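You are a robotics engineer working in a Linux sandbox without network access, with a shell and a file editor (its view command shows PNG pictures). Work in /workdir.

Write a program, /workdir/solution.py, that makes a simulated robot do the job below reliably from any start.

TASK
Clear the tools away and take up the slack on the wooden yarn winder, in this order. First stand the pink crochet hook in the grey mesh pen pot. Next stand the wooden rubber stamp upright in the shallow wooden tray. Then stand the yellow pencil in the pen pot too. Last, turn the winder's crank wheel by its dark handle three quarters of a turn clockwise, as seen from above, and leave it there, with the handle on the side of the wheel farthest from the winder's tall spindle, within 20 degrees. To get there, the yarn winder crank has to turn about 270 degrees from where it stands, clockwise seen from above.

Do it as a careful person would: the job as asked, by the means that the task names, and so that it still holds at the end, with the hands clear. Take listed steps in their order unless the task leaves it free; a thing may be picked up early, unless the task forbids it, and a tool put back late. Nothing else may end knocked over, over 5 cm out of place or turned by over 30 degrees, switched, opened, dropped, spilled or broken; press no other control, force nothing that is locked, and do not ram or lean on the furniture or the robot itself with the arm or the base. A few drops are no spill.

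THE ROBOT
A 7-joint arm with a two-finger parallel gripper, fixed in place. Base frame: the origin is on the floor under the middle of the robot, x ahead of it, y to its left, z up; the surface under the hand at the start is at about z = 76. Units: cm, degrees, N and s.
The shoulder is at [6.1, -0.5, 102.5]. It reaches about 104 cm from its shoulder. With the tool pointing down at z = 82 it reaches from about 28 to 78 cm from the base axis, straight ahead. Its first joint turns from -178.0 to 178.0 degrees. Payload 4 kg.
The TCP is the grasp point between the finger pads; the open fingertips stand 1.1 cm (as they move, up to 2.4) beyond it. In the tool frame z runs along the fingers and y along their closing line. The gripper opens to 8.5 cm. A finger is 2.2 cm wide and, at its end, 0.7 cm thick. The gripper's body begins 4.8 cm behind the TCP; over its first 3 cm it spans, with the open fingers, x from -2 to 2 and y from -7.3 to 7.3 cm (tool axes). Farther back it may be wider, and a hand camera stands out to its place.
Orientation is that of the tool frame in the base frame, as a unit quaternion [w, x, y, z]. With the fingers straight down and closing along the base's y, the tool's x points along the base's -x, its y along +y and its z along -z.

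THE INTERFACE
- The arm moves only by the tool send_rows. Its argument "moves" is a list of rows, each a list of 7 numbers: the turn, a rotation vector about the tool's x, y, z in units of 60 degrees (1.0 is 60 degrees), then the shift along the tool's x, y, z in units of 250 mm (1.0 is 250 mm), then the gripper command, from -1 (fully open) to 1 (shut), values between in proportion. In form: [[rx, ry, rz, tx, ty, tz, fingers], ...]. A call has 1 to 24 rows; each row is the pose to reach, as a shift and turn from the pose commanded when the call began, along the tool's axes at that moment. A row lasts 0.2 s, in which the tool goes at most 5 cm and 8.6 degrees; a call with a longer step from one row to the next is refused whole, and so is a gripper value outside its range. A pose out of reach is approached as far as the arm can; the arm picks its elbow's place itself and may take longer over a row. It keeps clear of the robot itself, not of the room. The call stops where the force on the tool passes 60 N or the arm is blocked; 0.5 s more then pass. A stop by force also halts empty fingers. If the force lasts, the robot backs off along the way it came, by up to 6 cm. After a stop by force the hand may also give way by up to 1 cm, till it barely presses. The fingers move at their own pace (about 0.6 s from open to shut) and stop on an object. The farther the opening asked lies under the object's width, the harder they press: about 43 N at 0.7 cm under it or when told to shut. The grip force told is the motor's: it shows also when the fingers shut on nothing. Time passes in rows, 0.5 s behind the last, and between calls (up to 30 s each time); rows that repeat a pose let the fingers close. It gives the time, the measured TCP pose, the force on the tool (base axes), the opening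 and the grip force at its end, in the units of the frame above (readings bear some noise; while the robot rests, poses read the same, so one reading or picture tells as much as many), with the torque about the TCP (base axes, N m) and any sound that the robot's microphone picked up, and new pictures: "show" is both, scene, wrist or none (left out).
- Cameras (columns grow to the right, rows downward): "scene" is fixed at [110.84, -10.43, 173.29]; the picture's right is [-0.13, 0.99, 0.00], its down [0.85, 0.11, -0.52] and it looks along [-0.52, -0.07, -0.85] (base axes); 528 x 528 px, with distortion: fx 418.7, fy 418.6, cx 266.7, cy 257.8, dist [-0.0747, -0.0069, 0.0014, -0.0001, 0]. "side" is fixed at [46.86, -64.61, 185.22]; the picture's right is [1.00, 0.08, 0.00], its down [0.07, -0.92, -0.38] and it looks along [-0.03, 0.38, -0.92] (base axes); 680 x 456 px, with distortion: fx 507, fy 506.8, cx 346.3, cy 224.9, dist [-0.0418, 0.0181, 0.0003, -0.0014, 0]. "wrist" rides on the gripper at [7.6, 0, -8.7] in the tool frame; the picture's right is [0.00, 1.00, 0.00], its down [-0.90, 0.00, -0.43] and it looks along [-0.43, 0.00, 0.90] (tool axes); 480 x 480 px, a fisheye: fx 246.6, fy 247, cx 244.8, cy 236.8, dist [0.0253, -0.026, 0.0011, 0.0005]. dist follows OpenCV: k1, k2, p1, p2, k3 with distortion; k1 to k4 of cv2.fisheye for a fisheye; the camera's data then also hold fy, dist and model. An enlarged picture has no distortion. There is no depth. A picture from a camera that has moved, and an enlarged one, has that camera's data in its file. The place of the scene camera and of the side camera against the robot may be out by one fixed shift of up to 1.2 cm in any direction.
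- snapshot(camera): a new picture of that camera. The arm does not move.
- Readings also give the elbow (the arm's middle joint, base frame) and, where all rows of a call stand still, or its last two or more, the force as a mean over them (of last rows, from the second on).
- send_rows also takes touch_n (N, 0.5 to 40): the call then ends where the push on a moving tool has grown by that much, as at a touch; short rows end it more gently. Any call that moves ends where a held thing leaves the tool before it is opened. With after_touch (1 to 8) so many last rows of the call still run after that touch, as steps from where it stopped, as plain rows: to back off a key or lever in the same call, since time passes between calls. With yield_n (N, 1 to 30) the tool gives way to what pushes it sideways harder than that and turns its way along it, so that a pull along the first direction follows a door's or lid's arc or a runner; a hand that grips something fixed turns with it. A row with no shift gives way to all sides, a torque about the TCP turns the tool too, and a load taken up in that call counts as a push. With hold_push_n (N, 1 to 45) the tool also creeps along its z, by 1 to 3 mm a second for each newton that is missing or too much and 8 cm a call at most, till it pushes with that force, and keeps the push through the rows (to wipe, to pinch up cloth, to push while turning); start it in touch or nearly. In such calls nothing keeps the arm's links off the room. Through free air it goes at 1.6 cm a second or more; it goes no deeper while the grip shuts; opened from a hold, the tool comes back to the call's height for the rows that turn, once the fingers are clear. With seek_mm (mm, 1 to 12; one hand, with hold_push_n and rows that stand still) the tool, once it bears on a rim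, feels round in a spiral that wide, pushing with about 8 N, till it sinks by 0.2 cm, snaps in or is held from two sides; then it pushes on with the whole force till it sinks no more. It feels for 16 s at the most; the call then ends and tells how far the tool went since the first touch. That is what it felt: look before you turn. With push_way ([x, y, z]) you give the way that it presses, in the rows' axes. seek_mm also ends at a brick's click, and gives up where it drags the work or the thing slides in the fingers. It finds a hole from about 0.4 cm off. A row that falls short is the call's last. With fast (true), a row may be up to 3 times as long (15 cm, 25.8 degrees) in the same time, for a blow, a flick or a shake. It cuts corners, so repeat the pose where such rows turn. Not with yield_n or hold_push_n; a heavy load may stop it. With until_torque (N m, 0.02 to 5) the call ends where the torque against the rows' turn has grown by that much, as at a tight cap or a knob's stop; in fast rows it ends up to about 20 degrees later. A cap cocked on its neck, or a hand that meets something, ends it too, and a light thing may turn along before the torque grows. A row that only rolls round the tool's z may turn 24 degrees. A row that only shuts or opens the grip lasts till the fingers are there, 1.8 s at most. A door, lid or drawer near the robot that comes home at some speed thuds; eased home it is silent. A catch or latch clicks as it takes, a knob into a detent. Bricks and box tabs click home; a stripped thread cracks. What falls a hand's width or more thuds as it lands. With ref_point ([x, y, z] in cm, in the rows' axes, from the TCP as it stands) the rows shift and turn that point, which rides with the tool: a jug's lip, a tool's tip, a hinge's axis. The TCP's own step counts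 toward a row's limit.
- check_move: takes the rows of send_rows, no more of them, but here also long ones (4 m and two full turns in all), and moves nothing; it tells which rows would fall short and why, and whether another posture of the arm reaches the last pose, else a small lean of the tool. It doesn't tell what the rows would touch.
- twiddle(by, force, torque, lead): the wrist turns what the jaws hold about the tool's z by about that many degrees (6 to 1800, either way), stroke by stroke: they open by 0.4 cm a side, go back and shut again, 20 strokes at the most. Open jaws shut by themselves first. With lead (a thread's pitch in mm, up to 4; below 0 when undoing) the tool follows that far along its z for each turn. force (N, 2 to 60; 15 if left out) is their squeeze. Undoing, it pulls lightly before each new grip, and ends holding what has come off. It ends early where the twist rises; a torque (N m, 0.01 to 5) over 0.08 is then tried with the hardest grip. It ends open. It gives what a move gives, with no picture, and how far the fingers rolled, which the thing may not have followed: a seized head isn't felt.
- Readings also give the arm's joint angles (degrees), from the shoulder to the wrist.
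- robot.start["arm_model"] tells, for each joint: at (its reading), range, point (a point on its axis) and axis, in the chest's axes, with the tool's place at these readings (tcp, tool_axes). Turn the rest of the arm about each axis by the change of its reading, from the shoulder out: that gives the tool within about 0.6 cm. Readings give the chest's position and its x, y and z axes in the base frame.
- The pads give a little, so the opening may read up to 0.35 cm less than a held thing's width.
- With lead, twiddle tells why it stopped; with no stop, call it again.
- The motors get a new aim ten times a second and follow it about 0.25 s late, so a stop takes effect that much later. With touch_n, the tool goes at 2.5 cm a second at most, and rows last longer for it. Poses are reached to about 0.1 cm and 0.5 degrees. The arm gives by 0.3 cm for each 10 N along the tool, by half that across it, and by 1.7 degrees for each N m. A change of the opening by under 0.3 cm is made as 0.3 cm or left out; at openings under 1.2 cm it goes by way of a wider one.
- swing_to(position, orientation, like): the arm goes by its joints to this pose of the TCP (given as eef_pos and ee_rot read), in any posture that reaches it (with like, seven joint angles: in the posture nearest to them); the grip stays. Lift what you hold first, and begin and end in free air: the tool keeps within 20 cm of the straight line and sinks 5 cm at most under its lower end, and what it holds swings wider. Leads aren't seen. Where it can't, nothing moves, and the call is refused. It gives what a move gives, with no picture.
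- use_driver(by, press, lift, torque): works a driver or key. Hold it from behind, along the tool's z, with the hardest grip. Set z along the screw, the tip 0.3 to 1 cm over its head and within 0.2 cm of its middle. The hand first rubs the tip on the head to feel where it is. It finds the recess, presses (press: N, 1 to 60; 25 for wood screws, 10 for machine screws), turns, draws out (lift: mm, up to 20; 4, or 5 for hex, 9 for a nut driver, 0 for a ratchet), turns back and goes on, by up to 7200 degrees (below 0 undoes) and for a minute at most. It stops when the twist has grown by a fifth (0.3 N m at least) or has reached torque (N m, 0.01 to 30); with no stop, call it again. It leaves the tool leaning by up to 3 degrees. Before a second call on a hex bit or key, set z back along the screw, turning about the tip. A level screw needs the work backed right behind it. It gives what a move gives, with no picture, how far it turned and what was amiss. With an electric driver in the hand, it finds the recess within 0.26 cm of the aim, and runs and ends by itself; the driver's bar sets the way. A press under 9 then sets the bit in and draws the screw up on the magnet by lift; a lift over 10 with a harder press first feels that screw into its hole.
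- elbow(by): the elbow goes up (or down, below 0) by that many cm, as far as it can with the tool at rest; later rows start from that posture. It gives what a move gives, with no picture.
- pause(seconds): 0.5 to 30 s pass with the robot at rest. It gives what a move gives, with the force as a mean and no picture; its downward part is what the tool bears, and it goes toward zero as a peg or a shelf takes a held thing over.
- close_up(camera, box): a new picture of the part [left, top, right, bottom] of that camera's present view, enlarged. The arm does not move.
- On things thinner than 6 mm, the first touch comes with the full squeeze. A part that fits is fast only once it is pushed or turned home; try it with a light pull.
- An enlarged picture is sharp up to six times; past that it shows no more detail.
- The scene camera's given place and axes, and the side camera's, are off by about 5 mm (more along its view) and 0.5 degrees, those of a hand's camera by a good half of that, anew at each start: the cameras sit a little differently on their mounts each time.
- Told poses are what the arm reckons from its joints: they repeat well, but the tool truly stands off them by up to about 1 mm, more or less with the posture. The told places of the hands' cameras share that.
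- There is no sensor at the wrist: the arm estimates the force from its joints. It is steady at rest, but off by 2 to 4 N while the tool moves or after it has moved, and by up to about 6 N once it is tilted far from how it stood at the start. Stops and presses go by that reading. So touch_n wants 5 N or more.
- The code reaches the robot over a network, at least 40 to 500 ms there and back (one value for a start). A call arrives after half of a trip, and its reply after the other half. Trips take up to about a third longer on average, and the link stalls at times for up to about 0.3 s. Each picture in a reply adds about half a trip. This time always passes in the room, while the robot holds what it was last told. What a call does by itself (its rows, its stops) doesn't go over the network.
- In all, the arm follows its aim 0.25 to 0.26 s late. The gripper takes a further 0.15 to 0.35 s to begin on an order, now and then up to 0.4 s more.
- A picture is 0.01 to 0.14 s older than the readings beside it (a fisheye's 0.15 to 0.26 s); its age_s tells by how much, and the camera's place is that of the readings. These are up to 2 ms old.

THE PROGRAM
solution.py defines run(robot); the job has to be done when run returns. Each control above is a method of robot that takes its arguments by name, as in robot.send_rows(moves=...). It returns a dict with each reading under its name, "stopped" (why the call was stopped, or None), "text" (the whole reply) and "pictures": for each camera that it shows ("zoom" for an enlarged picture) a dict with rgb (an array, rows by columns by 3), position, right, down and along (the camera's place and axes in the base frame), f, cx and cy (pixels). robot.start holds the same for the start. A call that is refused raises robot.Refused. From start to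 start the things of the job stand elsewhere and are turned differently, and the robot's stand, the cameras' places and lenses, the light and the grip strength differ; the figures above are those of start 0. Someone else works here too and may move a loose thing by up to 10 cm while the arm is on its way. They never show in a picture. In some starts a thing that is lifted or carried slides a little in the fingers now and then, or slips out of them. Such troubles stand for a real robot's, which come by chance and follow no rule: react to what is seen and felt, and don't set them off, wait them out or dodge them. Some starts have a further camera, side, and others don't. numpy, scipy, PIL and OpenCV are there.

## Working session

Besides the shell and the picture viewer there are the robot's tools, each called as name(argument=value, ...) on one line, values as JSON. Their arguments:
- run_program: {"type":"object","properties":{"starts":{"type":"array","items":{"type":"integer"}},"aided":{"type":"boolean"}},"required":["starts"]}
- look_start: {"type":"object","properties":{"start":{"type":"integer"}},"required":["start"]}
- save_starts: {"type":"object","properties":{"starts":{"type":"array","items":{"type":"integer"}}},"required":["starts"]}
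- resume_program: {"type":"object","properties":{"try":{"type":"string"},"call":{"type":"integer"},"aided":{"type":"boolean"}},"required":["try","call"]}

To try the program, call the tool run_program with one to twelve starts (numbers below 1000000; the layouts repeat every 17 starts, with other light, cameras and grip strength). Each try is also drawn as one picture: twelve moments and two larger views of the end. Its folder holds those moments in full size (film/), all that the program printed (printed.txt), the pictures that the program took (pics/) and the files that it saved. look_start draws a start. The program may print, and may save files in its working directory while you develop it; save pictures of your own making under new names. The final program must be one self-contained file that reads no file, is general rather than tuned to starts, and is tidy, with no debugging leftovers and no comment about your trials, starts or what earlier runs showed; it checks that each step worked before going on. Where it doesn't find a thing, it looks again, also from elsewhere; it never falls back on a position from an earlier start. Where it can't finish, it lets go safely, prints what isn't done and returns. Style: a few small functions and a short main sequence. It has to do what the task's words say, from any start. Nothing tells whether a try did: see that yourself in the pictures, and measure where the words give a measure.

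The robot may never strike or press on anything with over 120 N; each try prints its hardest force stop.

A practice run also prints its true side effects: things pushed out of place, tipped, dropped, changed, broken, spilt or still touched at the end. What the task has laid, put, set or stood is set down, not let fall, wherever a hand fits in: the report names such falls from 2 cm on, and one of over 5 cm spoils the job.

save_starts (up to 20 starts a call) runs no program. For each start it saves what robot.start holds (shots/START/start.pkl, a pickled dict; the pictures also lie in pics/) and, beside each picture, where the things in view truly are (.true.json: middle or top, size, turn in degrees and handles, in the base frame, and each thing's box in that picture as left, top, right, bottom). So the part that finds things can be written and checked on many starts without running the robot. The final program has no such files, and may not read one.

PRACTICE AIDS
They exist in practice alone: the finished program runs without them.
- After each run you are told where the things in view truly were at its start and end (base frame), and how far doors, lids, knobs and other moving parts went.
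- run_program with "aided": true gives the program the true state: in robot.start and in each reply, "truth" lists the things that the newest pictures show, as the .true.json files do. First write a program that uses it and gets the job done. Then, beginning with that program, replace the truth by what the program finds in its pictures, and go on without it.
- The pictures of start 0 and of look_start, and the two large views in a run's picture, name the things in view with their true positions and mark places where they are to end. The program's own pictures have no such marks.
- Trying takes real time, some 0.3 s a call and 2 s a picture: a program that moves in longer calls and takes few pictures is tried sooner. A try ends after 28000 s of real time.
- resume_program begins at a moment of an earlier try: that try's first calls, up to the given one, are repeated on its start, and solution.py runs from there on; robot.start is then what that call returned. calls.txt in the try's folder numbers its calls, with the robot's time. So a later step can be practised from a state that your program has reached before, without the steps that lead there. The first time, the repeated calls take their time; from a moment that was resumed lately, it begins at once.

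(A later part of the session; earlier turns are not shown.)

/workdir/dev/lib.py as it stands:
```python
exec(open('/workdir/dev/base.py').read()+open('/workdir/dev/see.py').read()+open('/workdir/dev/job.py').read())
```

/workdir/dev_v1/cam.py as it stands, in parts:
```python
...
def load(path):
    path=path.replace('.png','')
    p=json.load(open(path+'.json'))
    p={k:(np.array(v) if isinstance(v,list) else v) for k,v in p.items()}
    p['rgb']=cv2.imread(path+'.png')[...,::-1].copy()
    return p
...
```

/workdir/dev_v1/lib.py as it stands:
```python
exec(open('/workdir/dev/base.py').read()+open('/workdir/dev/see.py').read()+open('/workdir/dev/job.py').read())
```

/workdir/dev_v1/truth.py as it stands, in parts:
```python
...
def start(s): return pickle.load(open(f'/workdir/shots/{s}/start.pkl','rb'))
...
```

```bash
cd /workdir; python3 dev/summ.py 010; cut -c1-230 runs/010_start14/log.txt | sed -n 1,140p | grep -v "snapshot"
```

```text
== runs/010_start1
11:grip 0.59 39.2N 13:hand[-0.1  0.1  0.2] 72 [87.3, 102.0] 18:MOVED crochet hook [57.9, 59.8, 83.6] -> [57.9 60.6 83.4] 89.0 64 DOWN
 21:TEXT ['out of reach, approached as far as the arm can: row 4 (row 4: joint 4 at its end (1 is at the shoulder); short by 0.1 cm and 4.0 degrees)'] 35:grip 2.84 40.4N 36:hand[-0.1  0.1 -0.1] 1 [79.6, 87.3] DOWN
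 57:grip 0.77 41.6N 59:hand[ 0.5 -0.2  0.4] 39 [79.0, 89.7] 63:MOVED crochet hook [57.9, 60.6, 83.4] -> [57.7 59.5 82.8] 91.0 55 65:MOVED pencil [57.0, 59.8, 84.5] -> [56.8 60. 83.6] 89.0 55 DOWN
 68:TEXT ['out of reach, approached as far as the arm can: row 6 (row 6: joint 4 at its end (1 is at the shoulder); short by 0.3 cm and 9.0 degrees)'] 79:grip 1.87 21.0N crank -3.5 crank 71.9 89:grip 1.87 17.3N crank 72.3 crank 175.3 crank 175.4 99:grip 1.85 17.6N crank 174.7 crank 254.9 crank 255.1 109:grip 1.87 17.5N crank 255.7 110:grip 1.85 20.6N crank 264.4 note Done.
== runs/010_start14
2:see pen pot 0.62 err[-0.01 -1.19] 12:grip 0.61 33.3N note the crochet hook is not where it was 26:grip 0.61 33.3N 28:hand[-0.2  0.1 -0.1] 39 [79.3, 89.2] note the pen pot is not where it was DOWN
 47:grip 0.61 32.6N 49:hand[-0.2  0.1 -0.1] 38 [79.4, 89.2] note the pen pot is not where it was DOWN
 68:grip 0.61 33.4N 70:hand[-0.2  0.1 -0.1] 38 [79.4, 89.2] 76:MOVED crochet hook [76.8, -11.6, 83.4] -> [ 76.7 -12.2 83.1] 111.0 63 DOWN
 94:grip 2.11 34.8N 95:hand[-0.9 -0.1  1.2] 90 [78.1, 80.9] DOWN
 111:grip 2.85 34.7N 112:hand[ 0.6  0.  -0.2] 72 [80.4, 85.7] note the tray is not where it was 115:TEXT ['out of reach, approached as far as the arm can: row 4 (row 4: joint 4 at its end (1 is at the shoulder); short by 0.9 cm and 6.0 degrees)'] 115:116 send_rows REFUSED row 1 steps farther than a row can; nothing moved note row 1 steps farther than a row can; nothing moved 117:TEXT ['out of reach, approached as far as the arm can: row 1 (row 1: joint 4 at its end (1 is at the shoulder); short by 1.0 cm and 6.0 degrees)'] note the arm fell short 118:TEXT ['out of reach, approached as far as the arm can: row 1 (row 1: joint 4 at its end (1 is at the shoulder); short by 1.0 cm and 6.0 degrees)'] note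 the arm fell short 119:TEXT ['out of reach, approached as far as the arm can: row 1 (row 1: joint 4 at its end (1 is at the shoulder); short by 1.0 cm and 6.0 degrees)'] note the arm fell short 120:TEXT ['out of reach, approached as far as the arm can: row 1 (row 1: joint 4 at its end (1 is at the shoulder); short by 1.0 cm and 6.0 degrees)'] note the arm fell short 121:TEXT ['out of reach, approached as far as the arm can: row 1 (row 1: joint 4 at its end (1 is at the shoulder); short by 1.0 cm and 6.0 degrees)'] note the arm fell short 122:TEXT ['out of reach, approached as far as the arm can: row 1 (row 1: joint 4 at its end (1 is at the shoulder); short by 1.0 cm and 6.0 degrees)'] note the arm fell short 123:TEXT ['out of reach, approached as far as the arm can: row 1 (row 1: joint 4 at its end (1 is at the shoulder); short by 1.0 cm and 6.0 degrees)'] note the arm fell short 124:TEXT ['out of reach, approached as far as the arm can: row 1 (row 1: joint 4 at its end (1 is at the shoulder); short by 1.0 cm and 6.0 degrees)'] note Not done: stand the stamp in the tray; stand the pencil in the pen pot; turn the crank
== runs/010_start2
13:grip 0.6 24.1N 15:hand[ 0.3 -0.3  0.2] 23 [79.5, 80.6] 22:MOVED crochet hook [85.6, -37.9, 83.9] -> [ 86.3 -39.4 83.5] 117.0 72 DOWN
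 25:TEXT ['out of reach, approached as far as the arm can: row 3 (row 3: joint 4 at its end (1 is at the shoulder); short by 0.4 cm and 6.0 degrees)'] 39:grip 2.88 25.6N 40:hand[0.2 0.1 0.1] 2 [79.7, 87.5] DOWN
 62:grip 0.72 26.3N 64:grip 0.0 20.8N 64:STOP z82.5 stopped in row 6: the held thing left the tool; the commanded pose is  64:hand[-2.2  2.4  3.2] 18 [75.9, 76.9] note the pencil slipped out 77:grip 0.68 25.4N 77:MOVED pencil [57.3, -21.7, 76.4] -> [ 57.6 -21.7 76.4] -96.0 25 79:hand[-0.3 -0.1 -0.1] 73 [88.0, 104.6] 84:MOVED pencil [86.6, -36.4, 84.4] -> [ 86.1 -38.1 83.4] 153.0 54 DOWN
 87:TEXT ['out of reach, approached as far as the arm can: row 5 (row 5: joint 4 at its end (1 is at the shoulder); short by 0.2 cm and 8.0 degrees)'] 87:88 send_rows REFUSED row 1 steps farther than a row can; nothing moved note row 1 steps farther than a row can; nothing moved 89:TEXT ['out of reach, approached as far as the arm can: row 1 (row 1: joint 4 at its end (1 is at the shoulder); short by 0.4 cm and 6.0 degrees)'] 100:grip 1.84 17.4N crank 3.0 crank 72.5 crank 72.6 110:grip 1.84 18.0N crank 72.4 crank 162.9 crank 163.0 120:grip 1.88 18.6N crank 159.3 crank 247.7 crank 247.8 130:grip 1.88 17.8N crank 247.9 crank 266.1 crank 266.3 note Done.
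== runs/010_start3
12:grip 0.61 39.4N 14:hand[-0.5  0.1  0. ] 72 [88.0, 102.7] 19:MOVED crochet hook [33.1, -43.0, 83.7] -> [ 33.1 -43.1 82.7] -130.0 55 DOWN
 36:grip 2.79 41.2N 37:hand[0.3 0.2 0.1] 3 [79.7, 87.5] DOWN
 58:grip 0.68 40.4N 60:hand[-0.7  0.   0.1] 24 [79.5, 83.7] 66:MOVED pencil [33.6, -44.2, 84.6] -> [ 33.5 -43.9 83.6] 50.0 60 DOWN
 79:grip 1.87 20.9N crank -0.3 80:grip 1.84 17.8N crank 75.4 crank 75.6 89:grip 1.87 20.1N crank 75.4 crank 161.0 crank 165.7 99:grip 1.87 20.6N crank 167.8 crank 263.8 crank 264.0 note Done.
== runs/010_start4
1:TEXT ['out of reach, approached as far as the arm can: row 13 (row 13: joint 1 at its end (1 is at the shoulder); short by 0.7 cm and 1.0 degrees)'] 12:grip 0.6 32.0N 14:hand[-0.1  0.1 -0. ] 70 [87.6, 102.1] 19:MOVED crochet hook [34.5, 53.5, 83.6] -> [34.7 53.8 82.7] 116.0 55 DOWN
 36:grip 2.8 34.2N 37:hand[ 0.1  0.2 -0.1] 6 [81.2, 89.5] 42:MOVED rubber stamp [40.0, 78.5, 80.5] -> [40.4 78.6 80.2] -19.0 0 DOWN
 47:see rubber stamp 0.40 err[-0.17 -0.15] 59:grip 0.76 34.0N 61:hand[ 0.4 -0.1  0.3] 34 [79.2, 89.4] 67:MOVED pencil [35.6, 54.3, 84.6] -> [35.3 54.7 83.7] 124.0 57 DOWN
 81:grip 1.84 20.5N crank 1.4 crank 73.2 crank 73.3 91:grip 1.84 20.3N crank 74.0 crank 164.7 crank 164.8 101:grip 1.92 20.9N crank 163.8 crank 258.5 crank 258.6 111:grip 1.84 20.8N crank 262.8 crank 262.7 note Done.
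== runs/010_start5
11:grip 0.59 38.8N 13:hand[-0.2  0.1  0. ] 70 [87.7, 102.3] 18:MOVED crochet hook [61.6, 36.1, 83.4] -> [61.9 36.5 83.1] -96.0 63 DOWN
 34:grip 2.8 40.2N 35:hand[-0.3 -0.  -0.2] 3 [79.2, 87.2] DOWN
 56:grip 0.77 40.7N 58:hand[ 0.6 -0.3  0.4] 70 [87.0, 103.4] 61:MOVED crochet hook [61.9, 36.5, 83.1] -> [61.4 35.4 82.6] -97.0 76 63:MOVED pencil [62.3, 33.1, 84.5] -> [62.6 33.6 83.7] 1.0 57 DOWN
 67:see pen pot 0.45 err[0.18 0.38] 77:grip 1.85 20.2N crank -3.5 crank 69.9 crank 70.4 87:grip 1.85 21.2N crank 71.4 crank 176.9 crank 177.0 97:grip 1.89 21.3N crank 181.8 crank 263.7 crank 263.8 note Done.
     search yarn winder 0.61 [ 60.12 -55.07  76.  ] yaw 40 up 1.0 err [-1.38  0.13] (7.4s)
     find_handle 0.00 88.8 (0.1s)
     find_handle 0.30 -158.4 (0.1s)
     search tray 0.82 [83.65 20.76 76.  ] yaw -4 up 1.0 err [ 0.15 -1.54] (3.8s)
     search pen pot 0.71 [ 75.93 -12.1   76.  ] yaw 1 up 1.0 err [ 0.33 -1.3 ] (1.3s)
     search gift box 0.68 [ 86.92 -49.76  76.  ] yaw 34 up 1.0 err [0 0] (0.8s)
     search crochet hook 0.77 [ 50.73 -11.61  76.3 ] yaw 132 up 1.0 err [ 0.33 -1.01] (1.1s)
     search pencil 0.74 [ 38.39 -22.41  76.4 ] yaw 107 up 1.0 err [ 0.79 -1.61] (0.9s)
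     search rubber stamp 0.49 [ 66.59 -41.35  77.4 ] yaw -23 up 0.0 err [-0.11 -1.25] (1.1s)
1 send_ 20.0 [62.02, -10.3, 101.58] F [-1.3, -1.3, -1.1] w 8.51 0.0 q [2, 38, 21, 60, -8, 83, -76]  
2 send_ 23.0 [69.8, -11.21, 102.28] F [-0.2, -0.1, 0.9] w 8.51 0.1 q [-10, 42, 1, 50, -1, 78, 1]  
     search pen pot 0.62 [ 75.59 -11.99  76.  ] yaw 0 up 1.0 err [-0.01 -1.19] (1.4s)
     find_standing crochet hook 1 0.01 [ 72.83 -10.35  83.92] err [22.43  0.25] (1.0s)
4 send_ 27.8 [44.69, -10.21, 102.44] F [-2.1, 0.2, 0.5] w 8.51 0.1 q [-14, 7, 2, 104, -1, 59, 3]  
     search crochet hook 0.83 [ 50.87 -10.59  76.3 ] yaw 132 up 1.0 err [0.47 0.01] (4.0s)
     plan [ 54.15 -14.27  78.64] head 146 lean 25 roll 0 w 0.75 cost 0.00 q [-31.  51. -19.  60.   2.  92. 148.] -> [ 75.79 -12.32  88.98] head 129 lean -45 roll 0 cost 0.00 q [ 6. 44. -0. 64. 48. 61. 93.] (0.8s)
6 send_ 34.2 [44.74, -10.24, 102.36] F [-2.1, -0.6, 0.2] w 3.01 0.0 q [-14, 7, 2, 104, -1, 59, 3]  
7 send_ 39.0 [54.19, -14.22, 90.64] F [-1.4, -1.9, 0.2] w 3.01 0.1 q [-32, 52, -22, 60, 4, 92, 146]  
     match_again crochet hook 0.83 moved 1.0 err [-0.49  0.37] (0.1s)
9 send_ 40.6 [54.07, -14.24, 82.63] F [-1.8, -0.6, 0.4] w 3.01 0.1 q [-33, 57, -22, 64, 6, 82, 147]  
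10 send_ 43.3 [54.12, -14.27, 78.57] F [-0.9, -1.2, 1.8] w 3.01 0.0 q [-33, 61, -21, 66, 6, 78, 147] stopped in row 10: the force on the tool changed by as much as was asked; the commanded pose now lies on the row's line, as far a
11 send_ 44.0 [54.14, -14.28, 78.69] F [-0.8, -1.1, 0.7] w 3.01 0.1 q [-33, 61, -21, 66, 6, 78, 147]  
12 send_ 45.4 [54.14, -14.28, 78.7] F [-0.8, -1.2, 1.0] w 0.61 33.3 q [-33, 61, -21, 66, 6, 78, 147]  
     match_again crochet hook 0.73 moved 1.3 err [-0.72  0.67] (0.2s)
     note the crochet hook is not where it was
14 send_ 47.0 [54.14, -14.28, 78.7] F [-0.7, -1.2, 0.8] w 3.07 0.1 q [-33, 61, -21, 66, 6, 78, 147]  
15 send_ 49.0 [54.15, -14.32, 90.67] F [-0.5, -0.6, -1.4] w 3.07 0.1 q [-33, 52, -23, 60, 5, 92, 146]  
16 send_ 53.8 [69.45, -11.1, 102.28] F [-1.0, -2.0, 0.7] w 3.07 0.0 q [-5, 41, 12, 52, -9, 78, 5]  
     search pen pot 0.68 [ 76.22 -11.01  76.  ] yaw 1 up 1.0 err [ 0.62 -0.21] (1.4s)
     find_standing crochet hook 1 0.01 [ 74.57 -13.89  84.11] err [23.87 -3.59] (0.9s)
18 send_ 58.4 [44.87, -9.33, 102.35] F [-0.6, 0.4, 0.3] w 3.07 0.1 q [-1, 7, 15, 104, -4, 59, 6]  
     search crochet hook 0.83 [ 51.01 -10.32  76.3 ] yaw 133 up 1.0 err [ 0.31 -0.02] (4.3s)
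     plan [47.63 -6.74 78.64] head -39 lean 25 roll 0 w 0.75 cost 0.00 q [  5.  17.  -0. 122.  41.  31. -85.] -> [ 76.41 -11.34  88.98] head 128 lean -45 roll 0 cost 0.00 q [ 7. 45. -0. 62. 48. 62. 93.] (0.8s)
20 send_ 64.5 [44.93, -9.31, 102.34] F [-0.6, 0.3, 0.2] w 3.07 0.1 q [-1, 7, 15, 104, -4, 59, 6]  
21 send_ 66.3 [47.61, -6.82, 90.71] F [-0.5, -1.8, -0.2] w 3.07 0.0 q [37, 20, 41, 124, 14, 24, -58]  
     match_again crochet hook 0.86 moved 0.3 err [ 0.1 -0.3] (0.2s)
23 send_ 68.0 [47.58, -6.74, 82.58] F [-1.0, -1.7, 0.3] w 3.07 0.1 q [30, 32, 35, 129, 9, 8, -58]  
24 send_ 70.7 [47.7, -6.75, 78.58] F [-0.1, -1.0, 1.3] w 3.07 0.0 q [28, 38, 32, 130, 8, 0, -58] stopped in row 10: the force on the tool changed by as much as was asked; the commanded pose now lies on the row's line, as far along
25 send_ 71.4 [47.58, -6.75, 78.68] F [0.0, -2.0, 0.3] w 3.07 0.0 q [28, 38, 32, 130, 8, 0, -58]  
26 send_ 72.7 [47.59, -6.75, 78.68] F [-0.1, -2.0, 0.3] w 0.61 33.3 q [28, 38, 32, 130, 8, 0, -58]  
     match_again crochet hook 0.70 moved 0.5 err [ 0.37 -0.58] (0.2s)
28 send_ 76.6 [55.81, -11.77, 89.03] F [-2.3, -0.9, 0.2] w 0.61 33.0 q [-19, 43, -22, 77, 24, 73, 34]  
      inhand crochet hook [-0.2   0.08 -0.07] 39 [79.3, 89.2]
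29 send_ 80.1 [76.43, -11.41, 100.31] F [-3.8, -3.4, -1.1] w 0.61 33.2 q [-2, 47, -21, 62, 63, 69, 87]  
      inhand crochet hook [-0.18  0.1  -0.13] 70 [87.8, 102.4]
      inhand crochet hook [-0.18  0.1  -0.13] 70 [87.8, 102.4]
     match_again pen pot 0.86 moved 1.4 err [-0.45  0.66] (0.3s)
     note the pen pot is not where it was
31 send_ 83.7 [54.76, -11.74, 90.31] F [-0.2, -1.3, -0.7] w 0.61 32.8 q [-21, 40, -22, 79, 22, 72, 32]  
      inhand crochet hook [-0.2   0.05 -0.11] 37 [80.9, 90.4]
32 send_ 86.9 [47.67, -6.85, 82.16] F [-1.1, -1.6, -1.0] w 0.61 32.9 q [29, 32, 34, 129, 12, 7, -61]  
      inhand crochet hook [-0.19  0.02 -0.06] 15 [79.4, 80.2]
33 send_ 89.3 [47.69, -6.77, 78.66] F [-0.9, -1.7, 1.5] w 0.61 33.1 q [28, 38, 32, 130, 11, 0, -62] stopped in row 10: the force on the tool changed by as much as was asked; the commanded pose now lies on the row's line, as far al
      inhand crochet hook [-0.15 -0.04 -0.05] 14 [75.9, 76.8]
34 send_ 90.7 [47.69, -6.77, 78.66] F [-1.1, -2.0, 0.5] w 3.01 0.1 q [28, 38, 32, 130, 11, 0, -62]  
35 send_ 92.4 [46.72, -5.77, 84.38] F [-1.4, -0.4, 0.7] w 3.01 0.0 q [34, 28, 37, 129, 12, 11, -61]  
36 send_ 93.6 [46.84, -5.87, 92.42] F [-1.1, -1.7, -2.1] w 3.01 0.0 q [40, 16, 42, 123, 15, 28, -60]  
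     put set_down [47.63 -6.74 78.64] head -39 lean 25 roll 0 (0.1s)
37 send_ 95.8 [70.11, -10.26, 102.35] F [-1.0, -0.7, -1.3] w 3.01 0.1 q [-7, 42, 5, 50, -4, 79, 2]  
     search pen pot 0.67 [ 76.26 -10.94  76.  ] yaw 3 up 1.0 err [ 0.66 -0.14] (1.5s)
     find_standing crochet hook 1 0.01 [ 72.95 -10.72  84.1 ] err [21.85 -0.62] (0.9s)
39 send_ 100.5 [44.99, -9.14, 102.2] F [0.3, -1.3, -0.8] w 3.01 0.1 q [-9, 7, 5, 105, -1, 58, 3]  
     search crochet hook 0.83 [ 51.37 -10.08  76.3 ] yaw 132 up 1.0 err [0.27 0.02] (3.8s)
     plan [48.06 -6.43 78.64] head -40 lean 25 roll 0 w 0.75 cost 0.00 q [  5.  18.  -0. 121.  40.  32. -87.] -> [ 76.45 -11.28  88.98] head 128 lean -45 roll 0 cost 0.00 q [ 7. 45. -0. 62. 48. 62. 93.] (0.7s)
41 send_ 106.0 [45.03, -9.13, 102.18] F [0.3, -1.0, -0.6] w 3.01 0.0 q [-9, 7, 5, 105, -1, 58, 3]  
42 send_ 107.9 [48.04, -6.46, 90.61] F [-3.3, -1.1, -1.3] w 3.01 0.2 q [33, 20, 35, 122, 17, 26, -63]  
     match_again crochet hook 0.86 moved 0.2 err [ 0.06 -0.1 ] (0.2s)
44 send_ 109.5 [48.08, -6.46, 82.57] F [-1.1, -0.6, 0.0] w 3.01 0.1 q [30, 32, 34, 127, 15, 9, -66]  
45 send_ 112.2 [48.13, -6.41, 78.59] F [-1.0, -1.4, 0.7] w 3.01 0.0 q [29, 39, 32, 129, 13, 2, -66] stopped in row 10: the force on the tool changed by as much as was asked; the commanded pose now lies on the row's line, as far al
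46 send_ 113.0 [48.12, -6.41, 78.68] F [-1.0, -2.2, -0.6] w 3.01 0.0 q [29, 38, 32, 129, 13, 2, -66]  
47 send_ 114.5 [48.13, -6.41, 78.68] F [-1.0, -2.3, -0.5] w 0.61 32.6 q [29, 39, 32, 129, 13, 2, -66]  
     match_again crochet hook 0.68 moved 0.3 err [ 0.28 -0.49] (0.1s)
49 send_ 118.3 [55.93, -11.66, 89.03] F [-2.4, -1.1, -2.0] w 0.61 33.3 q [-22, 44, -27, 76, 27, 74, 32]  
      inhand crochet hook [-0.18  0.13 -0.06] 38 [79.4, 89.2]
50 send_ 122.0 [76.38, -11.32, 100.43] F [-3.7, -1.2, -1.4] w 0.61 33.3 q [-4, 48, -26, 62, 67, 71, 86]  
      inhand crochet hook [-0.26  0.16 -0.02] 70 [87.9, 102.5]
      inhand crochet hook [-0.23  0.07 -0.05] 70 [87.9, 102.5]
     match_again pen pot 0.86 moved 1.3 err [-0.4   0.68] (0.3s)
     note the pen pot is not where it was
52 send_ 125.6 [54.84, -11.56, 90.4] F [-1.8, -0.4, -1.0] w 0.61 33.5 q [-23, 41, -26, 79, 25, 73, 28]  
      inhand crochet hook [-0.21  0.05 -0.02] 36 [81.0, 90.5]
53 send_ 128.7 [48.07, -6.43, 82.19] F [-2.3, -0.6, 0.4] w 0.61 33.5 q [29, 32, 32, 128, 18, 9, -69]  
      inhand crochet hook [-0.23  0.02 -0.07] 10 [79.3, 80.2]
54 send_ 131.2 [48.07, -6.5, 78.66] F [-0.1, -1.4, 0.4] w 0.61 33.4 q [28, 38, 31, 128, 17, 2, -69] stopped in row 10: the force on the tool changed by as much as was asked; the commanded pose now lies on the row's line, as far al
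      inhand crochet hook [-0.13 -0.03 -0.07] 10 [75.9, 76.7]
55 send_ 132.7 [48.12, -6.39, 78.66] F [-0.1, -2.0, -1.1] w 3.01 0.1 q [28, 38, 31, 128, 17, 2, -69]  
56 send_ 134.5 [47.2, -5.5, 84.38] F [-1.8, -3.1, -0.7] w 3.01 0.0 q [32, 28, 34, 128, 17, 13, -68]  
57 send_ 135.6 [47.27, -5.37, 92.37] F [-1.0, -1.0, -0.9] w 3.01 0.1 q [36, 17, 36, 122, 19, 30, -66]  
     put set_down [48.06 -6.43 78.64] head -40 lean 25 roll 0 (0.1s)
58 send_ 138.0 [70.19, -10.17, 102.29] F [-0.3, -1.7, 0.2] w 3.01 0.1 q [-10, 42, -2, 49, 1, 79, 0]  
     search pen pot 0.65 [ 76.1  -10.85  76.  ] yaw 2 up 1.0 err [ 0.5  -0.05] (1.3s)
     find_standing crochet hook 1 0.00 [ 72.79 -11.01  84.11] err [21.49 -1.11] (1.0s)
60 send_ 142.6 [45.27, -9.1, 102.29] F [0.2, -1.0, -0.9] w 3.01 0.0 q [-15, 7, -2, 104, 0, 58, 3]  
     search crochet hook 0.83 [51.69 -9.92 76.3 ] yaw 131 up 1.0 err [ 0.39 -0.02] (3.8s)
     plan [48.47 -6.2  78.64] head -42 lean 25 roll 0 w 0.75 cost 0.00 q [  6.  19.  -0. 120.  40.  33. -88.] -> [ 76.29 -11.19  88.98] head 128 lean -45 roll 0 cost 0.00 q [ 7. 45. -0. 62. 48. 62. 93.] (0.7s)
62 send_ 148.1 [45.33, -9.07, 102.3] F [0.1, -0.9, -1.0] w 3.01 0.1 q [-15, 8, -2, 104, 0, 58, 3]  
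63 send_ 150.1 [48.48, -6.26, 90.65] F [-0.7, -0.7, 0.1] w 3.01 0.1 q [30, 20, 31, 121, 21, 28, -69]  
     match_again crochet hook 0.85 moved 0.3 err [ 0.17 -0.18] (0.2s)
65 send_ 151.7 [48.38, -6.19, 82.58] F [-2.1, -2.1, -0.2] w 3.01 0.0 q [30, 32, 32, 126, 20, 11, -72]  
66 send_ 154.3 [48.55, -6.18, 78.57] F [-2.0, -1.9, 1.7] w 3.01 0.1 q [28, 39, 31, 127, 19, 4, -73] stopped in row 10: the force on the tool changed by as much as was asked; the commanded pose now lies on the row's line, as far al
67 send_ 155.1 [48.53, -6.18, 78.7] F [-2.1, -2.5, 0.2] w 3.01 0.0 q [28, 38, 31, 127, 19, 4, -73]  
68 send_ 156.4 [48.53, -6.17, 78.71] F [-1.2, -2.3, 0.3] w 0.61 33.4 q [29, 39, 32, 128, 18, 3, -73]  
     match_again crochet hook 0.68 moved 0.3 err [ 0.21 -0.5 ] (0.2s)
70 send_ 160.2 [56.09, -11.51, 88.96] F [-1.5, -1.2, -0.7] w 0.61 33.2 q [-23, 45, -29, 76, 29, 76, 30]  
      inhand crochet hook [-0.25  0.13 -0.13] 38 [79.4, 89.2]
71 send_ 163.6 [76.26, -11.3, 100.33] F [-3.1, -1.9, -2.1] w 0.61 33.0 q [-5, 48, -27, 62, 68, 71, 85]  
      inhand crochet hook [-0.34  0.17 -0.07] 70 [87.9, 102.5]
      inhand crochet hook [-0.34  0.17 -0.07] 70 [87.9, 102.4]
     match_again pen pot 0.83 moved 1.0 err [-0.31  0.48] (0.2s)
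73 send_ 167.1 [76.22, -11.28, 93.87] F [-2.5, -2.0, 0.0] w 0.61 33.2 q [-5, 52, -26, 67, 72, 68, 78]  
      inhand crochet hook [-0.32  0.18 -0.05] 70 [81.5, 96.0]
74 send_ 170.3 [76.43, -11.26, 88.44] F [-2.9, -1.5, -1.3] w 0.61 33.3 q [-4, 56, -23, 70, 75, 63, 71] stopped in row 13: the force on the tool changed by as much as was asked; the commanded pose now lies on the row's line, as far
      inhand crochet hook [-0.3   0.08 -0.25] 68 [76.2, 90.6]
      inhand crochet hook [-0.24  0.13 -0.31] 68 [76.2, 90.6]
     match_again pen pot 0.60 moved 1.5 err [-0.49  0.78] (0.5s)
76 send_ 172.9 [76.34, -11.2, 88.52] F [-2.7, -1.9, -0.8] w 3.01 0.0 q [-4, 56, -23, 70, 75, 63, 71]  
      MOVED crochet hook [76.8, -11.6, 83.4] -> [ 76.7 -12.2  83.1] 111.0 63
77 send_ 174.7 [75.2, -9.35, 93.66] F [-2.7, -1.5, -2.2] w 3.01 0.0 q [-3, 51, -25, 70, 71, 67, 75]  
78 send_ 175.8 [75.29, -9.34, 101.61] F [-3.2, -1.4, -0.1] w 3.01 0.1 q [-3, 46, -26, 63, 66, 73, 85]  
     put set_down [ 76.29 -11.19  88.98] head 128 lean -45 roll 0 (0.9s)
```

```bash
cd /workdir; cut -c1-200 runs/010_start14/log.txt | sed -n 141,235p | grep -v -E "snapshot|inhand"; grep -B7 -A6 "out of reach" runs/010_start2/log.txt | cut -c1-170 | head -24; python3 -c "
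import pickle; s=pickle.load(open('shots/0/start.pkl','rb')); print(s['arm_model']['range'])"; cat dev/t_plan.py
```

```text
79 send_ 180.4 [70.04, -10.01, 102.48] F [-0.4, -1.3, -0.1] w 3.01 0.0 q [-19, 44, -27, 49, 20, 81, -9]  
80 swing 182.4 [70.03, -9.98, 102.35] F [-0.7, -1.0, -1.3] w 3.01 0.0 q [-9, 42, 0, 50, 0, 78, 1]  
     search pen pot 0.60 [ 76.01 -10.71  76.  ] yaw 2 up 1.0 err [ 0.51 -0.11] (1.1s)
     find_standing crochet hook 1 0.81 [ 77.47 -12.21  83.29] err [ 0.77 -0.01] (0.9s)
82 send_ 185.8 [59.75, -19.38, 102.32] F [-0.3, -1.0, -0.4] w 3.01 0.1 q [-19, 30, 2, 72, -2, 68, 3]  
     find_standing crochet hook 2 0.80 [ 77.5  -12.23  83.31] err [ 0.8  -0.03] (1.9s)
84 send_ 190.8 [73.35, 18.11, 100.63] F [-0.2, -2.4, -1.2] w 3.01 0.1 q [13, 42, -5, 55, 5, 63, -4]  
     search tray 0.74 [84.12 22.1  76.  ] yaw -2 up 1.0 err [ 0.62 -0.2 ] (1.9s)
86 send_ 196.7 [61.7, -37.11, 102.13] F [-0.5, -0.7, -1.1] w 3.01 0.1 q [-33, 45, 4, 44, -4, 81, 5]  
     match_again yarn winder 0.60 moved 1.4 err [11.79 10.65] (0.2s)
     search rubber stamp 0.79 [ 67.39 -40.16  77.4 ] yaw -20 up 0.0 err [ 0.69 -0.06] (8.7s)
     plan [ 65.92 -36.7   78.75] head 9 lean 15 roll 0 w 2.1 cost 0.56 q [-33.  50.  -0.  56.  -4.  59.  14.] -> [64.01  2.4  78.75] head -92 lean 15 roll 0 cost 3.04 q [  10.   45.   -0.   67.   16. 
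88 send_ 207.7 [61.65, -37.11, 102.03] F [-0.8, -0.9, -0.5] w 3.81 0.0 q [-33, 45, 4, 44, -4, 81, 5]  
89 send_ 209.3 [65.95, -36.71, 90.75] F [0.3, -1.2, -1.9] w 3.81 0.0 q [-33, 50, 0, 56, -4, 59, 15]  
     match_again rubber stamp 0.78 moved 0.4 err [ 0.32 -0.24] (0.3s)
91 send_ 211.1 [65.94, -36.66, 82.83] F [-0.5, -1.6, -0.7] w 3.81 0.1 q [-33, 55, 0, 62, -4, 49, 15]  
92 send_ 213.4 [65.96, -36.72, 79.9] F [-1.5, -2.8, 0.9] w 3.81 0.5 q [-33, 57, 0, 63, -5, 46, 16] stopped in row 9: the force on the tool changed by as much as was asked; the commanded pose now lies 
93 send_ 214.2 [65.92, -36.71, 79.98] F [-0.7, -3.6, -0.1] w 3.81 0.1 q [-33, 57, 0, 63, -5, 46, 16]  
94 send_ 215.5 [65.93, -36.74, 80.08] F [-0.5, -4.4, 1.1] w 2.11 34.8 q [-33, 57, 0, 63, -4, 46, 16]  
95 send_ 219.3 [64.1, 2.45, 82.22] F [-3.4, -0.8, -1.2] w 2.11 34.9 q [27, 54, 35, 73, -14, 61, -88]  
96 send_ 221.2 [64.07, 2.41, 80.08] F [-2.8, -1.3, -0.5] w 2.11 34.6 q [27, 56, 34, 74, -15, 58, -88] stopped in row 7: the force on the tool changed by as much as was asked; the commanded pose now li
97 send_ 222.2 [64.08, 2.41, 80.08] F [-2.6, -1.5, -0.5] w 2.11 35.2 q [27, 56, 34, 74, -15, 58, -88] stopped in row 2: the force on the tool changed by as much as was asked; the commanded pose now li
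98 send_ 223.8 [64.08, 2.41, 80.08] F [-2.5, -1.5, -0.7] w 3.81 0.0 q [27, 56, 34, 74, -15, 58, -88]  
99 send_ 225.7 [64.12, 3.17, 86.03] F [-1.4, -1.0, -1.5] w 3.81 0.1 q [28, 51, 36, 70, -13, 66, -88]  
100 send_ 226.8 [64.01, 3.21, 94.0] F [-2.2, -1.4, -1.3] w 3.81 0.1 q [28, 46, 37, 64, -11, 76, -88]  
     put set_down [64.01  2.4  78.75] head -92 lean 15 roll 0 (0.1s)
101 send_ 230.8 [73.93, 19.35, 100.79] F [-0.2, -2.5, -0.5] w 3.81 0.1 q [18, 43, 5, 53, -4, 64, 1]  
     search tray 0.74 [84.14 22.33 76.  ] yaw 178 up 1.0 err [0.64 0.03] (2.1s)
103 send_ 235.9 [56.34, -0.15, 102.36] F [0.0, -0.9, -0.2] w 3.81 0.2 q [6, 20, 9, 86, -4, 63, 4]  
     match_again yarn winder 0.21 moved 4.7 err [15.65 13.35] (0.5s)
     search rubber stamp 0.83 [61.99  0.48 77.4 ] yaw -90 up 0.0 err [ 0.59 -0.02] (5.6s)
     plan [59.28  0.43 78.75] head -170 lean -15 roll 0 w 2.8 cost 0.08 q [  31.   37.   50.   98.  -45.   50. -132.] -> [86.43 20.48 82.81] head -45 lean 72 roll 10 cost 0.28 q [ 44.  72.  32.  48.  
105 send_ 246.4 [56.26, -0.13, 102.37] F [0.3, -1.1, -0.5] w 4.4 0.0 q [6, 20, 9, 86, -4, 63, 3]  
106 send_ 249.6 [57.49, 0.11, 97.49] F [-1.8, -2.4, -1.1] w 4.4 0.1 q [24, 34, 32, 78, -8, 72, -83]  
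107 send_ 252.7 [59.4, 0.41, 90.74] F [-1.8, -1.5, -2.0] w 4.4 0.0 q [27, 33, 43, 99, -39, 46, -136]  
     match_again rubber stamp 0.74 moved 1.0 err [-0.43 -0.24] (0.2s)
109 send_ 254.5 [59.17, 0.44, 82.77] F [0.5, -1.3, -0.5] w 4.4 0.0 q [22, 40, 36, 104, -48, 36, -128]  
110 send_ 256.9 [59.26, 0.4, 78.72] F [-1.4, -1.6, 0.2] w 4.4 0.0 q [19, 44, 31, 105, -53, 31, -123]  
111 send_ 258.7 [59.33, 0.48, 78.76] F [-1.0, -1.7, -0.1] w 2.85 34.7 q [19, 44, 32, 105, -52, 31, -124]  
112 send_ 262.7 [68.46, 5.39, 84.99] F [-0.5, -2.4, -2.4] w 2.85 35.0 q [14, 58, 20, 49, -13, 80, -68]  
113 send_ 266.6 [86.41, 20.71, 87.22] F [-2.9, -2.0, -1.6] w 2.85 34.8 q [51, 84, 56, 48, 29, 43, -93]  
     match_again tray 0.02 moved 18.3 err [18.84  1.87] (0.3s)
     note the tray is not where it was
115 send_ 269.0 [84.08, 17.5, 88.06] F [-5.0, -3.1, -1.0] w 2.85 35.1 q [34, 90, 50, 2, 15, 86, -74]  
      TEXT ['out of reach, approached as far as the arm can: row 4 (row 4: joint 4 at its end (1 is at the shoulder); short by 0.9 cm and 6.0 degrees)']
116 send_rows REFUSED row 1 steps farther than a row can; nothing moved
     note row 1 steps farther than a row can; nothing moved
117 send_ 270.1 [83.9, 17.34, 88.07] F [-4.6, -2.6, -0.8] w 2.85 34.0 q [34, 90, 50, 2, 15, 87, -74]  
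      TEXT ['out of reach, approached as far as the arm can: row 1 (row 1: joint 4 at its end (1 is at the shoulder); short by 1.0 cm and 6.0 degrees)']
     note the arm fell short
118 send_ 271.2 [83.76, 17.11, 88.1] F [-4.0, -2.5, -1.7] w 2.85 34.2 q [34, 89, 50, 2, 15, 87, -74]  
      TEXT ['out of reach, approached as far as the arm can: row 1 (row 1: joint 4 at its end (1 is at the shoulder); short by 1.0 cm and 6.0 degrees)']
     note the arm fell short
119 send_ 272.3 [83.54, 16.87, 88.06] F [-3.6, -2.1, -1.4] w 2.85 34.8 q [34, 89, 49, 3, 14, 87, -74]  
      TEXT ['out of reach, approached as far as the arm can: row 1 (row 1: joint 4 at its end (1 is at the shoulder); short by 1.0 cm and 6.0 degrees)']
     note the arm fell short
120 send_ 273.4 [83.37, 16.79, 88.04] F [-4.2, -2.2, -1.7] w 2.85 34.7 q [34, 89, 49, 3, 14, 88, -74]  
      TEXT ['out of reach, approached as far as the arm can: row 1 (row 1: joint 4 at its end (1 is at the shoulder); short by 1.0 cm and 6.0 degrees)']
     note the arm fell short
121 send_ 274.4 [83.19, 16.62, 88.14] F [-3.3, -1.4, -1.9] w 2.85 35.2 q [34, 89, 49, 2, 14, 88, -74]  
      TEXT ['out of reach, approached as far as the arm can: row 1 (row 1: joint 4 at its end (1 is at the shoulder); short by 1.0 cm and 6.0 degrees)']
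     note the arm fell short
122 send_ 275.5 [82.96, 16.38, 88.11] F [-2.8, -1.9, -1.3] w 2.85 34.9 q [33, 89, 49, 2, 14, 89, -74]  
      TEXT ['out of reach, approached as far as the arm can: row 1 (row 1: joint 4 at its end (1 is at the shoulder); short by 1.0 cm and 6.0 degrees)']
     note the arm fell short
123 send_ 276.6 [82.81, 16.23, 88.13] F [-3.4, -1.3, -1.1] w 2.85 35.0 q [33, 88, 48, 2, 14, 89, -74]  
      TEXT ['out of reach, approached as far as the arm can: row 1 (row 1: joint 4 at its end (1 is at the shoulder); short by 1.0 cm and 6.0 degrees)']
     note the arm fell short
124 send_ 277.6 [82.6, 16.07, 88.15] F [-3.1, -0.8, -2.2] w 2.85 34.8 q [33, 88, 48, 3, 14, 89, -74]  
      TEXT ['out of reach, approached as far as the arm can: row 1 (row 1: joint 4 at its end (1 is at the shoulder); short by 1.0 cm and 6.0 degrees)']
     note Not done: stand the stamp in the tray; stand the pencil in the pen pot; turn the crank
     match_again pen pot 0.44 moved 0.5 err [-0.09 -0.06] (0.7s)
22 send_ 71.8 [84.82, -36.33, 89.52] F [0.8, -1.3, -0.3] w 3.0 0.0 q [-24, 72, -41, 45, 99, 60, 90]  
      MOVED crochet hook [85.6, -37.9, 83.9] -> [ 86.3 -39.4  83.5] 117.0 72
23 send_ 73.5 [83.58, -34.22, 94.18] F [0.4, -0.2, 0.1] w 3.0 0.1 q [-24, 66, -41, 49, 97, 63, 90]  
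24 send_ 74.9 [83.55, -34.18, 102.23] F [-0.8, 0.7, -0.1] w 3.0 0.1 q [-23, 62, -44, 43, 92, 67, 100]  
     put set_down [ 84.78 -36.39  89.15] head 143 lean -55 roll -0 (1.2s)
25 send_ 76.6 [82.42, -33.91, 101.87] F [0.5, -0.3, 1.0] w 3.0 0.1 q [-11, 74, -44, 3, 86, 82, 118]  
      TEXT ['out of reach, approached as far as the arm can: row 3 (row 3: joint 4 at its end (1 is at the shoulder); short by 0.4 cm and 6.0 degrees)']
26 swing 83.2 [71.73, -31.35, 98.61] F [1.3, -1.4, -1.6] w 3.0 0.1 q [-26, 40, -1, 66, -1, 44, 3]  
27 snapshot wrist
     search pen pot 0.80 [ 85.2  -37.19  76.  ] yaw 0 up 1.0 err [0.3  0.11] (1.3s)
     find_standing crochet hook 1 0.80 [ 87.   -39.01  83.65] err [0.7  0.39] (1.2s)
28 send_ 87.4 [60.79, -40.36, 100.79] F [0.3, -0.1, -1.0] w 3.0 0.0 q [-37, 39, 1, 61, -3, 60, 5]  
29 snapshot wrist
--
     match_again pen pot 0.53 moved 0.6 err [-0.1  -0.19] (0.4s)
84 send_ 216.8 [86.61, -36.26, 90.61] F [-1.2, -1.3, -2.3] w 3.0 0.1 q [-25, 63, 11, 45, -39, 34, -138]  
      MOVED pencil [86.6, -36.4, 84.4] -> [ 86.1 -38.1  83.4] 153.0 54
85 send_ 218.6 [84.51, -35.88, 95.7] F [-1.4, -0.6, -1.0] w 3.0 0.1 q [-25, 56, 12, 49, -39, 37, -139]  
86 send_ 220.0 [84.5, -35.9, 103.79] F [-1.7, 1.0, -2.5] w 3.0 0.1 q [-24, 54, 16, 40, -36, 48, -146]  
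     put set_down [ 86.6  -36.23  91.02] head -167 lean -45 roll 0 (0.8s)
87 send_ 222.0 [82.91, -35.3, 103.09] F [-2.1, -2.1, -2.0] w 3.0 0.0 q [-36, 71, 8, 2, -42, 79, -129]  
      TEXT ['out of reach, approached as far as the arm can: row 5 (row 5: joint 4 at its end (1 is at the shoulder); short by 0.2 cm and 8.0 degrees)']
88 send_rows REFUSED row 1 steps farther than a row can; nothing moved
[[-175.0, 175.0], [-126.0, 126.0], [-175.0, 175.0], [2.0, 145.0], [-175.0, 175.0], [-117.0, 117.0], [-175.0, 175.0]]
import sys,os,time; sys.path.insert(0,'dev')
from lib import *; from truth import *
from multiprocessing import Pool
cv2.setNumThreads(1)
np.set_printoptions(precision=2,suppress=True,linewidth=200)
class R: pass
def hp(P): return f"r {np.hypot(*P[:2,3]):.0f} head {wrap(azimuth(P[:3,1])-90-azimuth(P[:3,3])+180):4.0f} lean {np.degrees(np.arcsin(P[2,0])):3.0f} roll {np.degrees(np.arcsin(P[2,1])):3.0f}"
def bench_for(s):
    r=R(); r.start=start(s); b=Bench.__new__(Bench); b.robot=r; b.arm=Arm(r); b.places={}; b.missed=[]; b.load=None; b.cameras=['scene','side']
    T=truth(s); o,W=wframe(s)
    P=np.eye(4); P[:3,:3]=W; P[:3,3]=o
    b.places[WINDER]=P; b.places[GIFT]=P@shift(23,-14)
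    b.places[POT]=shift(*T['pot_top']['top'][:2],76)
    b.places[TRAY]=shift(*T['wooden tray_top']['top'][:2],76)@turn('Z',T['wooden tray_top']['yaw'])
    b.picture=r.start['pictures']['scene']
    for th,k in((HOOK,'crochet hook'),(PENCIL,'pencil'),(STAMP,'rubber stamp')):
        b.places[th]=shift(*T[k]['centre'])@turn('Z',T[k]['yaw'])
    if T['rubber stamp']['tilt']>45:
        p=search(r.start['pictures']['side'],STAMP,T['rubber stamp']['centre'],8,[(WINDER,P)])[1]; p[:2,3]=T['rubber stamp']['centre'][:2]; b.places[STAMP]=p
    return b,T
def simulate(b,th,gr,go):
    t=time.time()
    g,j,e,j2=b.plan(th,gr(th,b.places[th]),go(b,th))
    c1=next(b.rank([g],th))[0]; held=np.linalg.inv(g.pose)@b.places[th]; c2=next(b.rank([e],th,held))[0]
    b.load=Load(th,held,g,j); b.places.pop(th)
    b.arm.now={**b.arm.now,'eef_pos':g.pose[:3,3],'ee_rot':Rotation.from_matrix(g.pose[:3,:3]).as_quat(scalar_first=True),'joint angles':j}; b.arm.opening=0
    t1=time.time(); costs,routes=zip(*b.routes(e.pose,j2)); st=b.arm.ease(np.array(routes))[1]; i=np.argmin(costs+st)
    H=np.array([(p@held)[2,3]-76 for p in routes[i]])
    b.load=None; b.places[th]=e.pose@held
    return e.cost>=SET_ASIDE, f'{th.name[-6:]:6s} {c1:.1f} {hp(g.pose)} w{g.width} | {c2:.1f} {hp(e.pose)} | route {i} {st[i]:.1f} h {H[::5].round().astype(int)} {t1-t:.0f}s {time.time()-t1:.1f}s'
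def one(s):
    b,T=bench_for(s); out=[]
    for th,gr,go in((HOOK,stick_grasps,pot_goals),(STAMP,stamp_grasps,tray_goals),(PENCIL,stick_grasps,pot_goals)):
        try:
            for k in range(3):
                again,line=simulate(b,th,gr,go); out.append(f'{s:2d} '+line)
                if not again: break
        except Trouble as e: out.append(f'{s} {e}')
    return '\n'.join(out)
if __name__=='__main__':
    with Pool(2) as P:
        for l in P.imap(one,eval(sys.argv[1])): print(l,flush=True)
```

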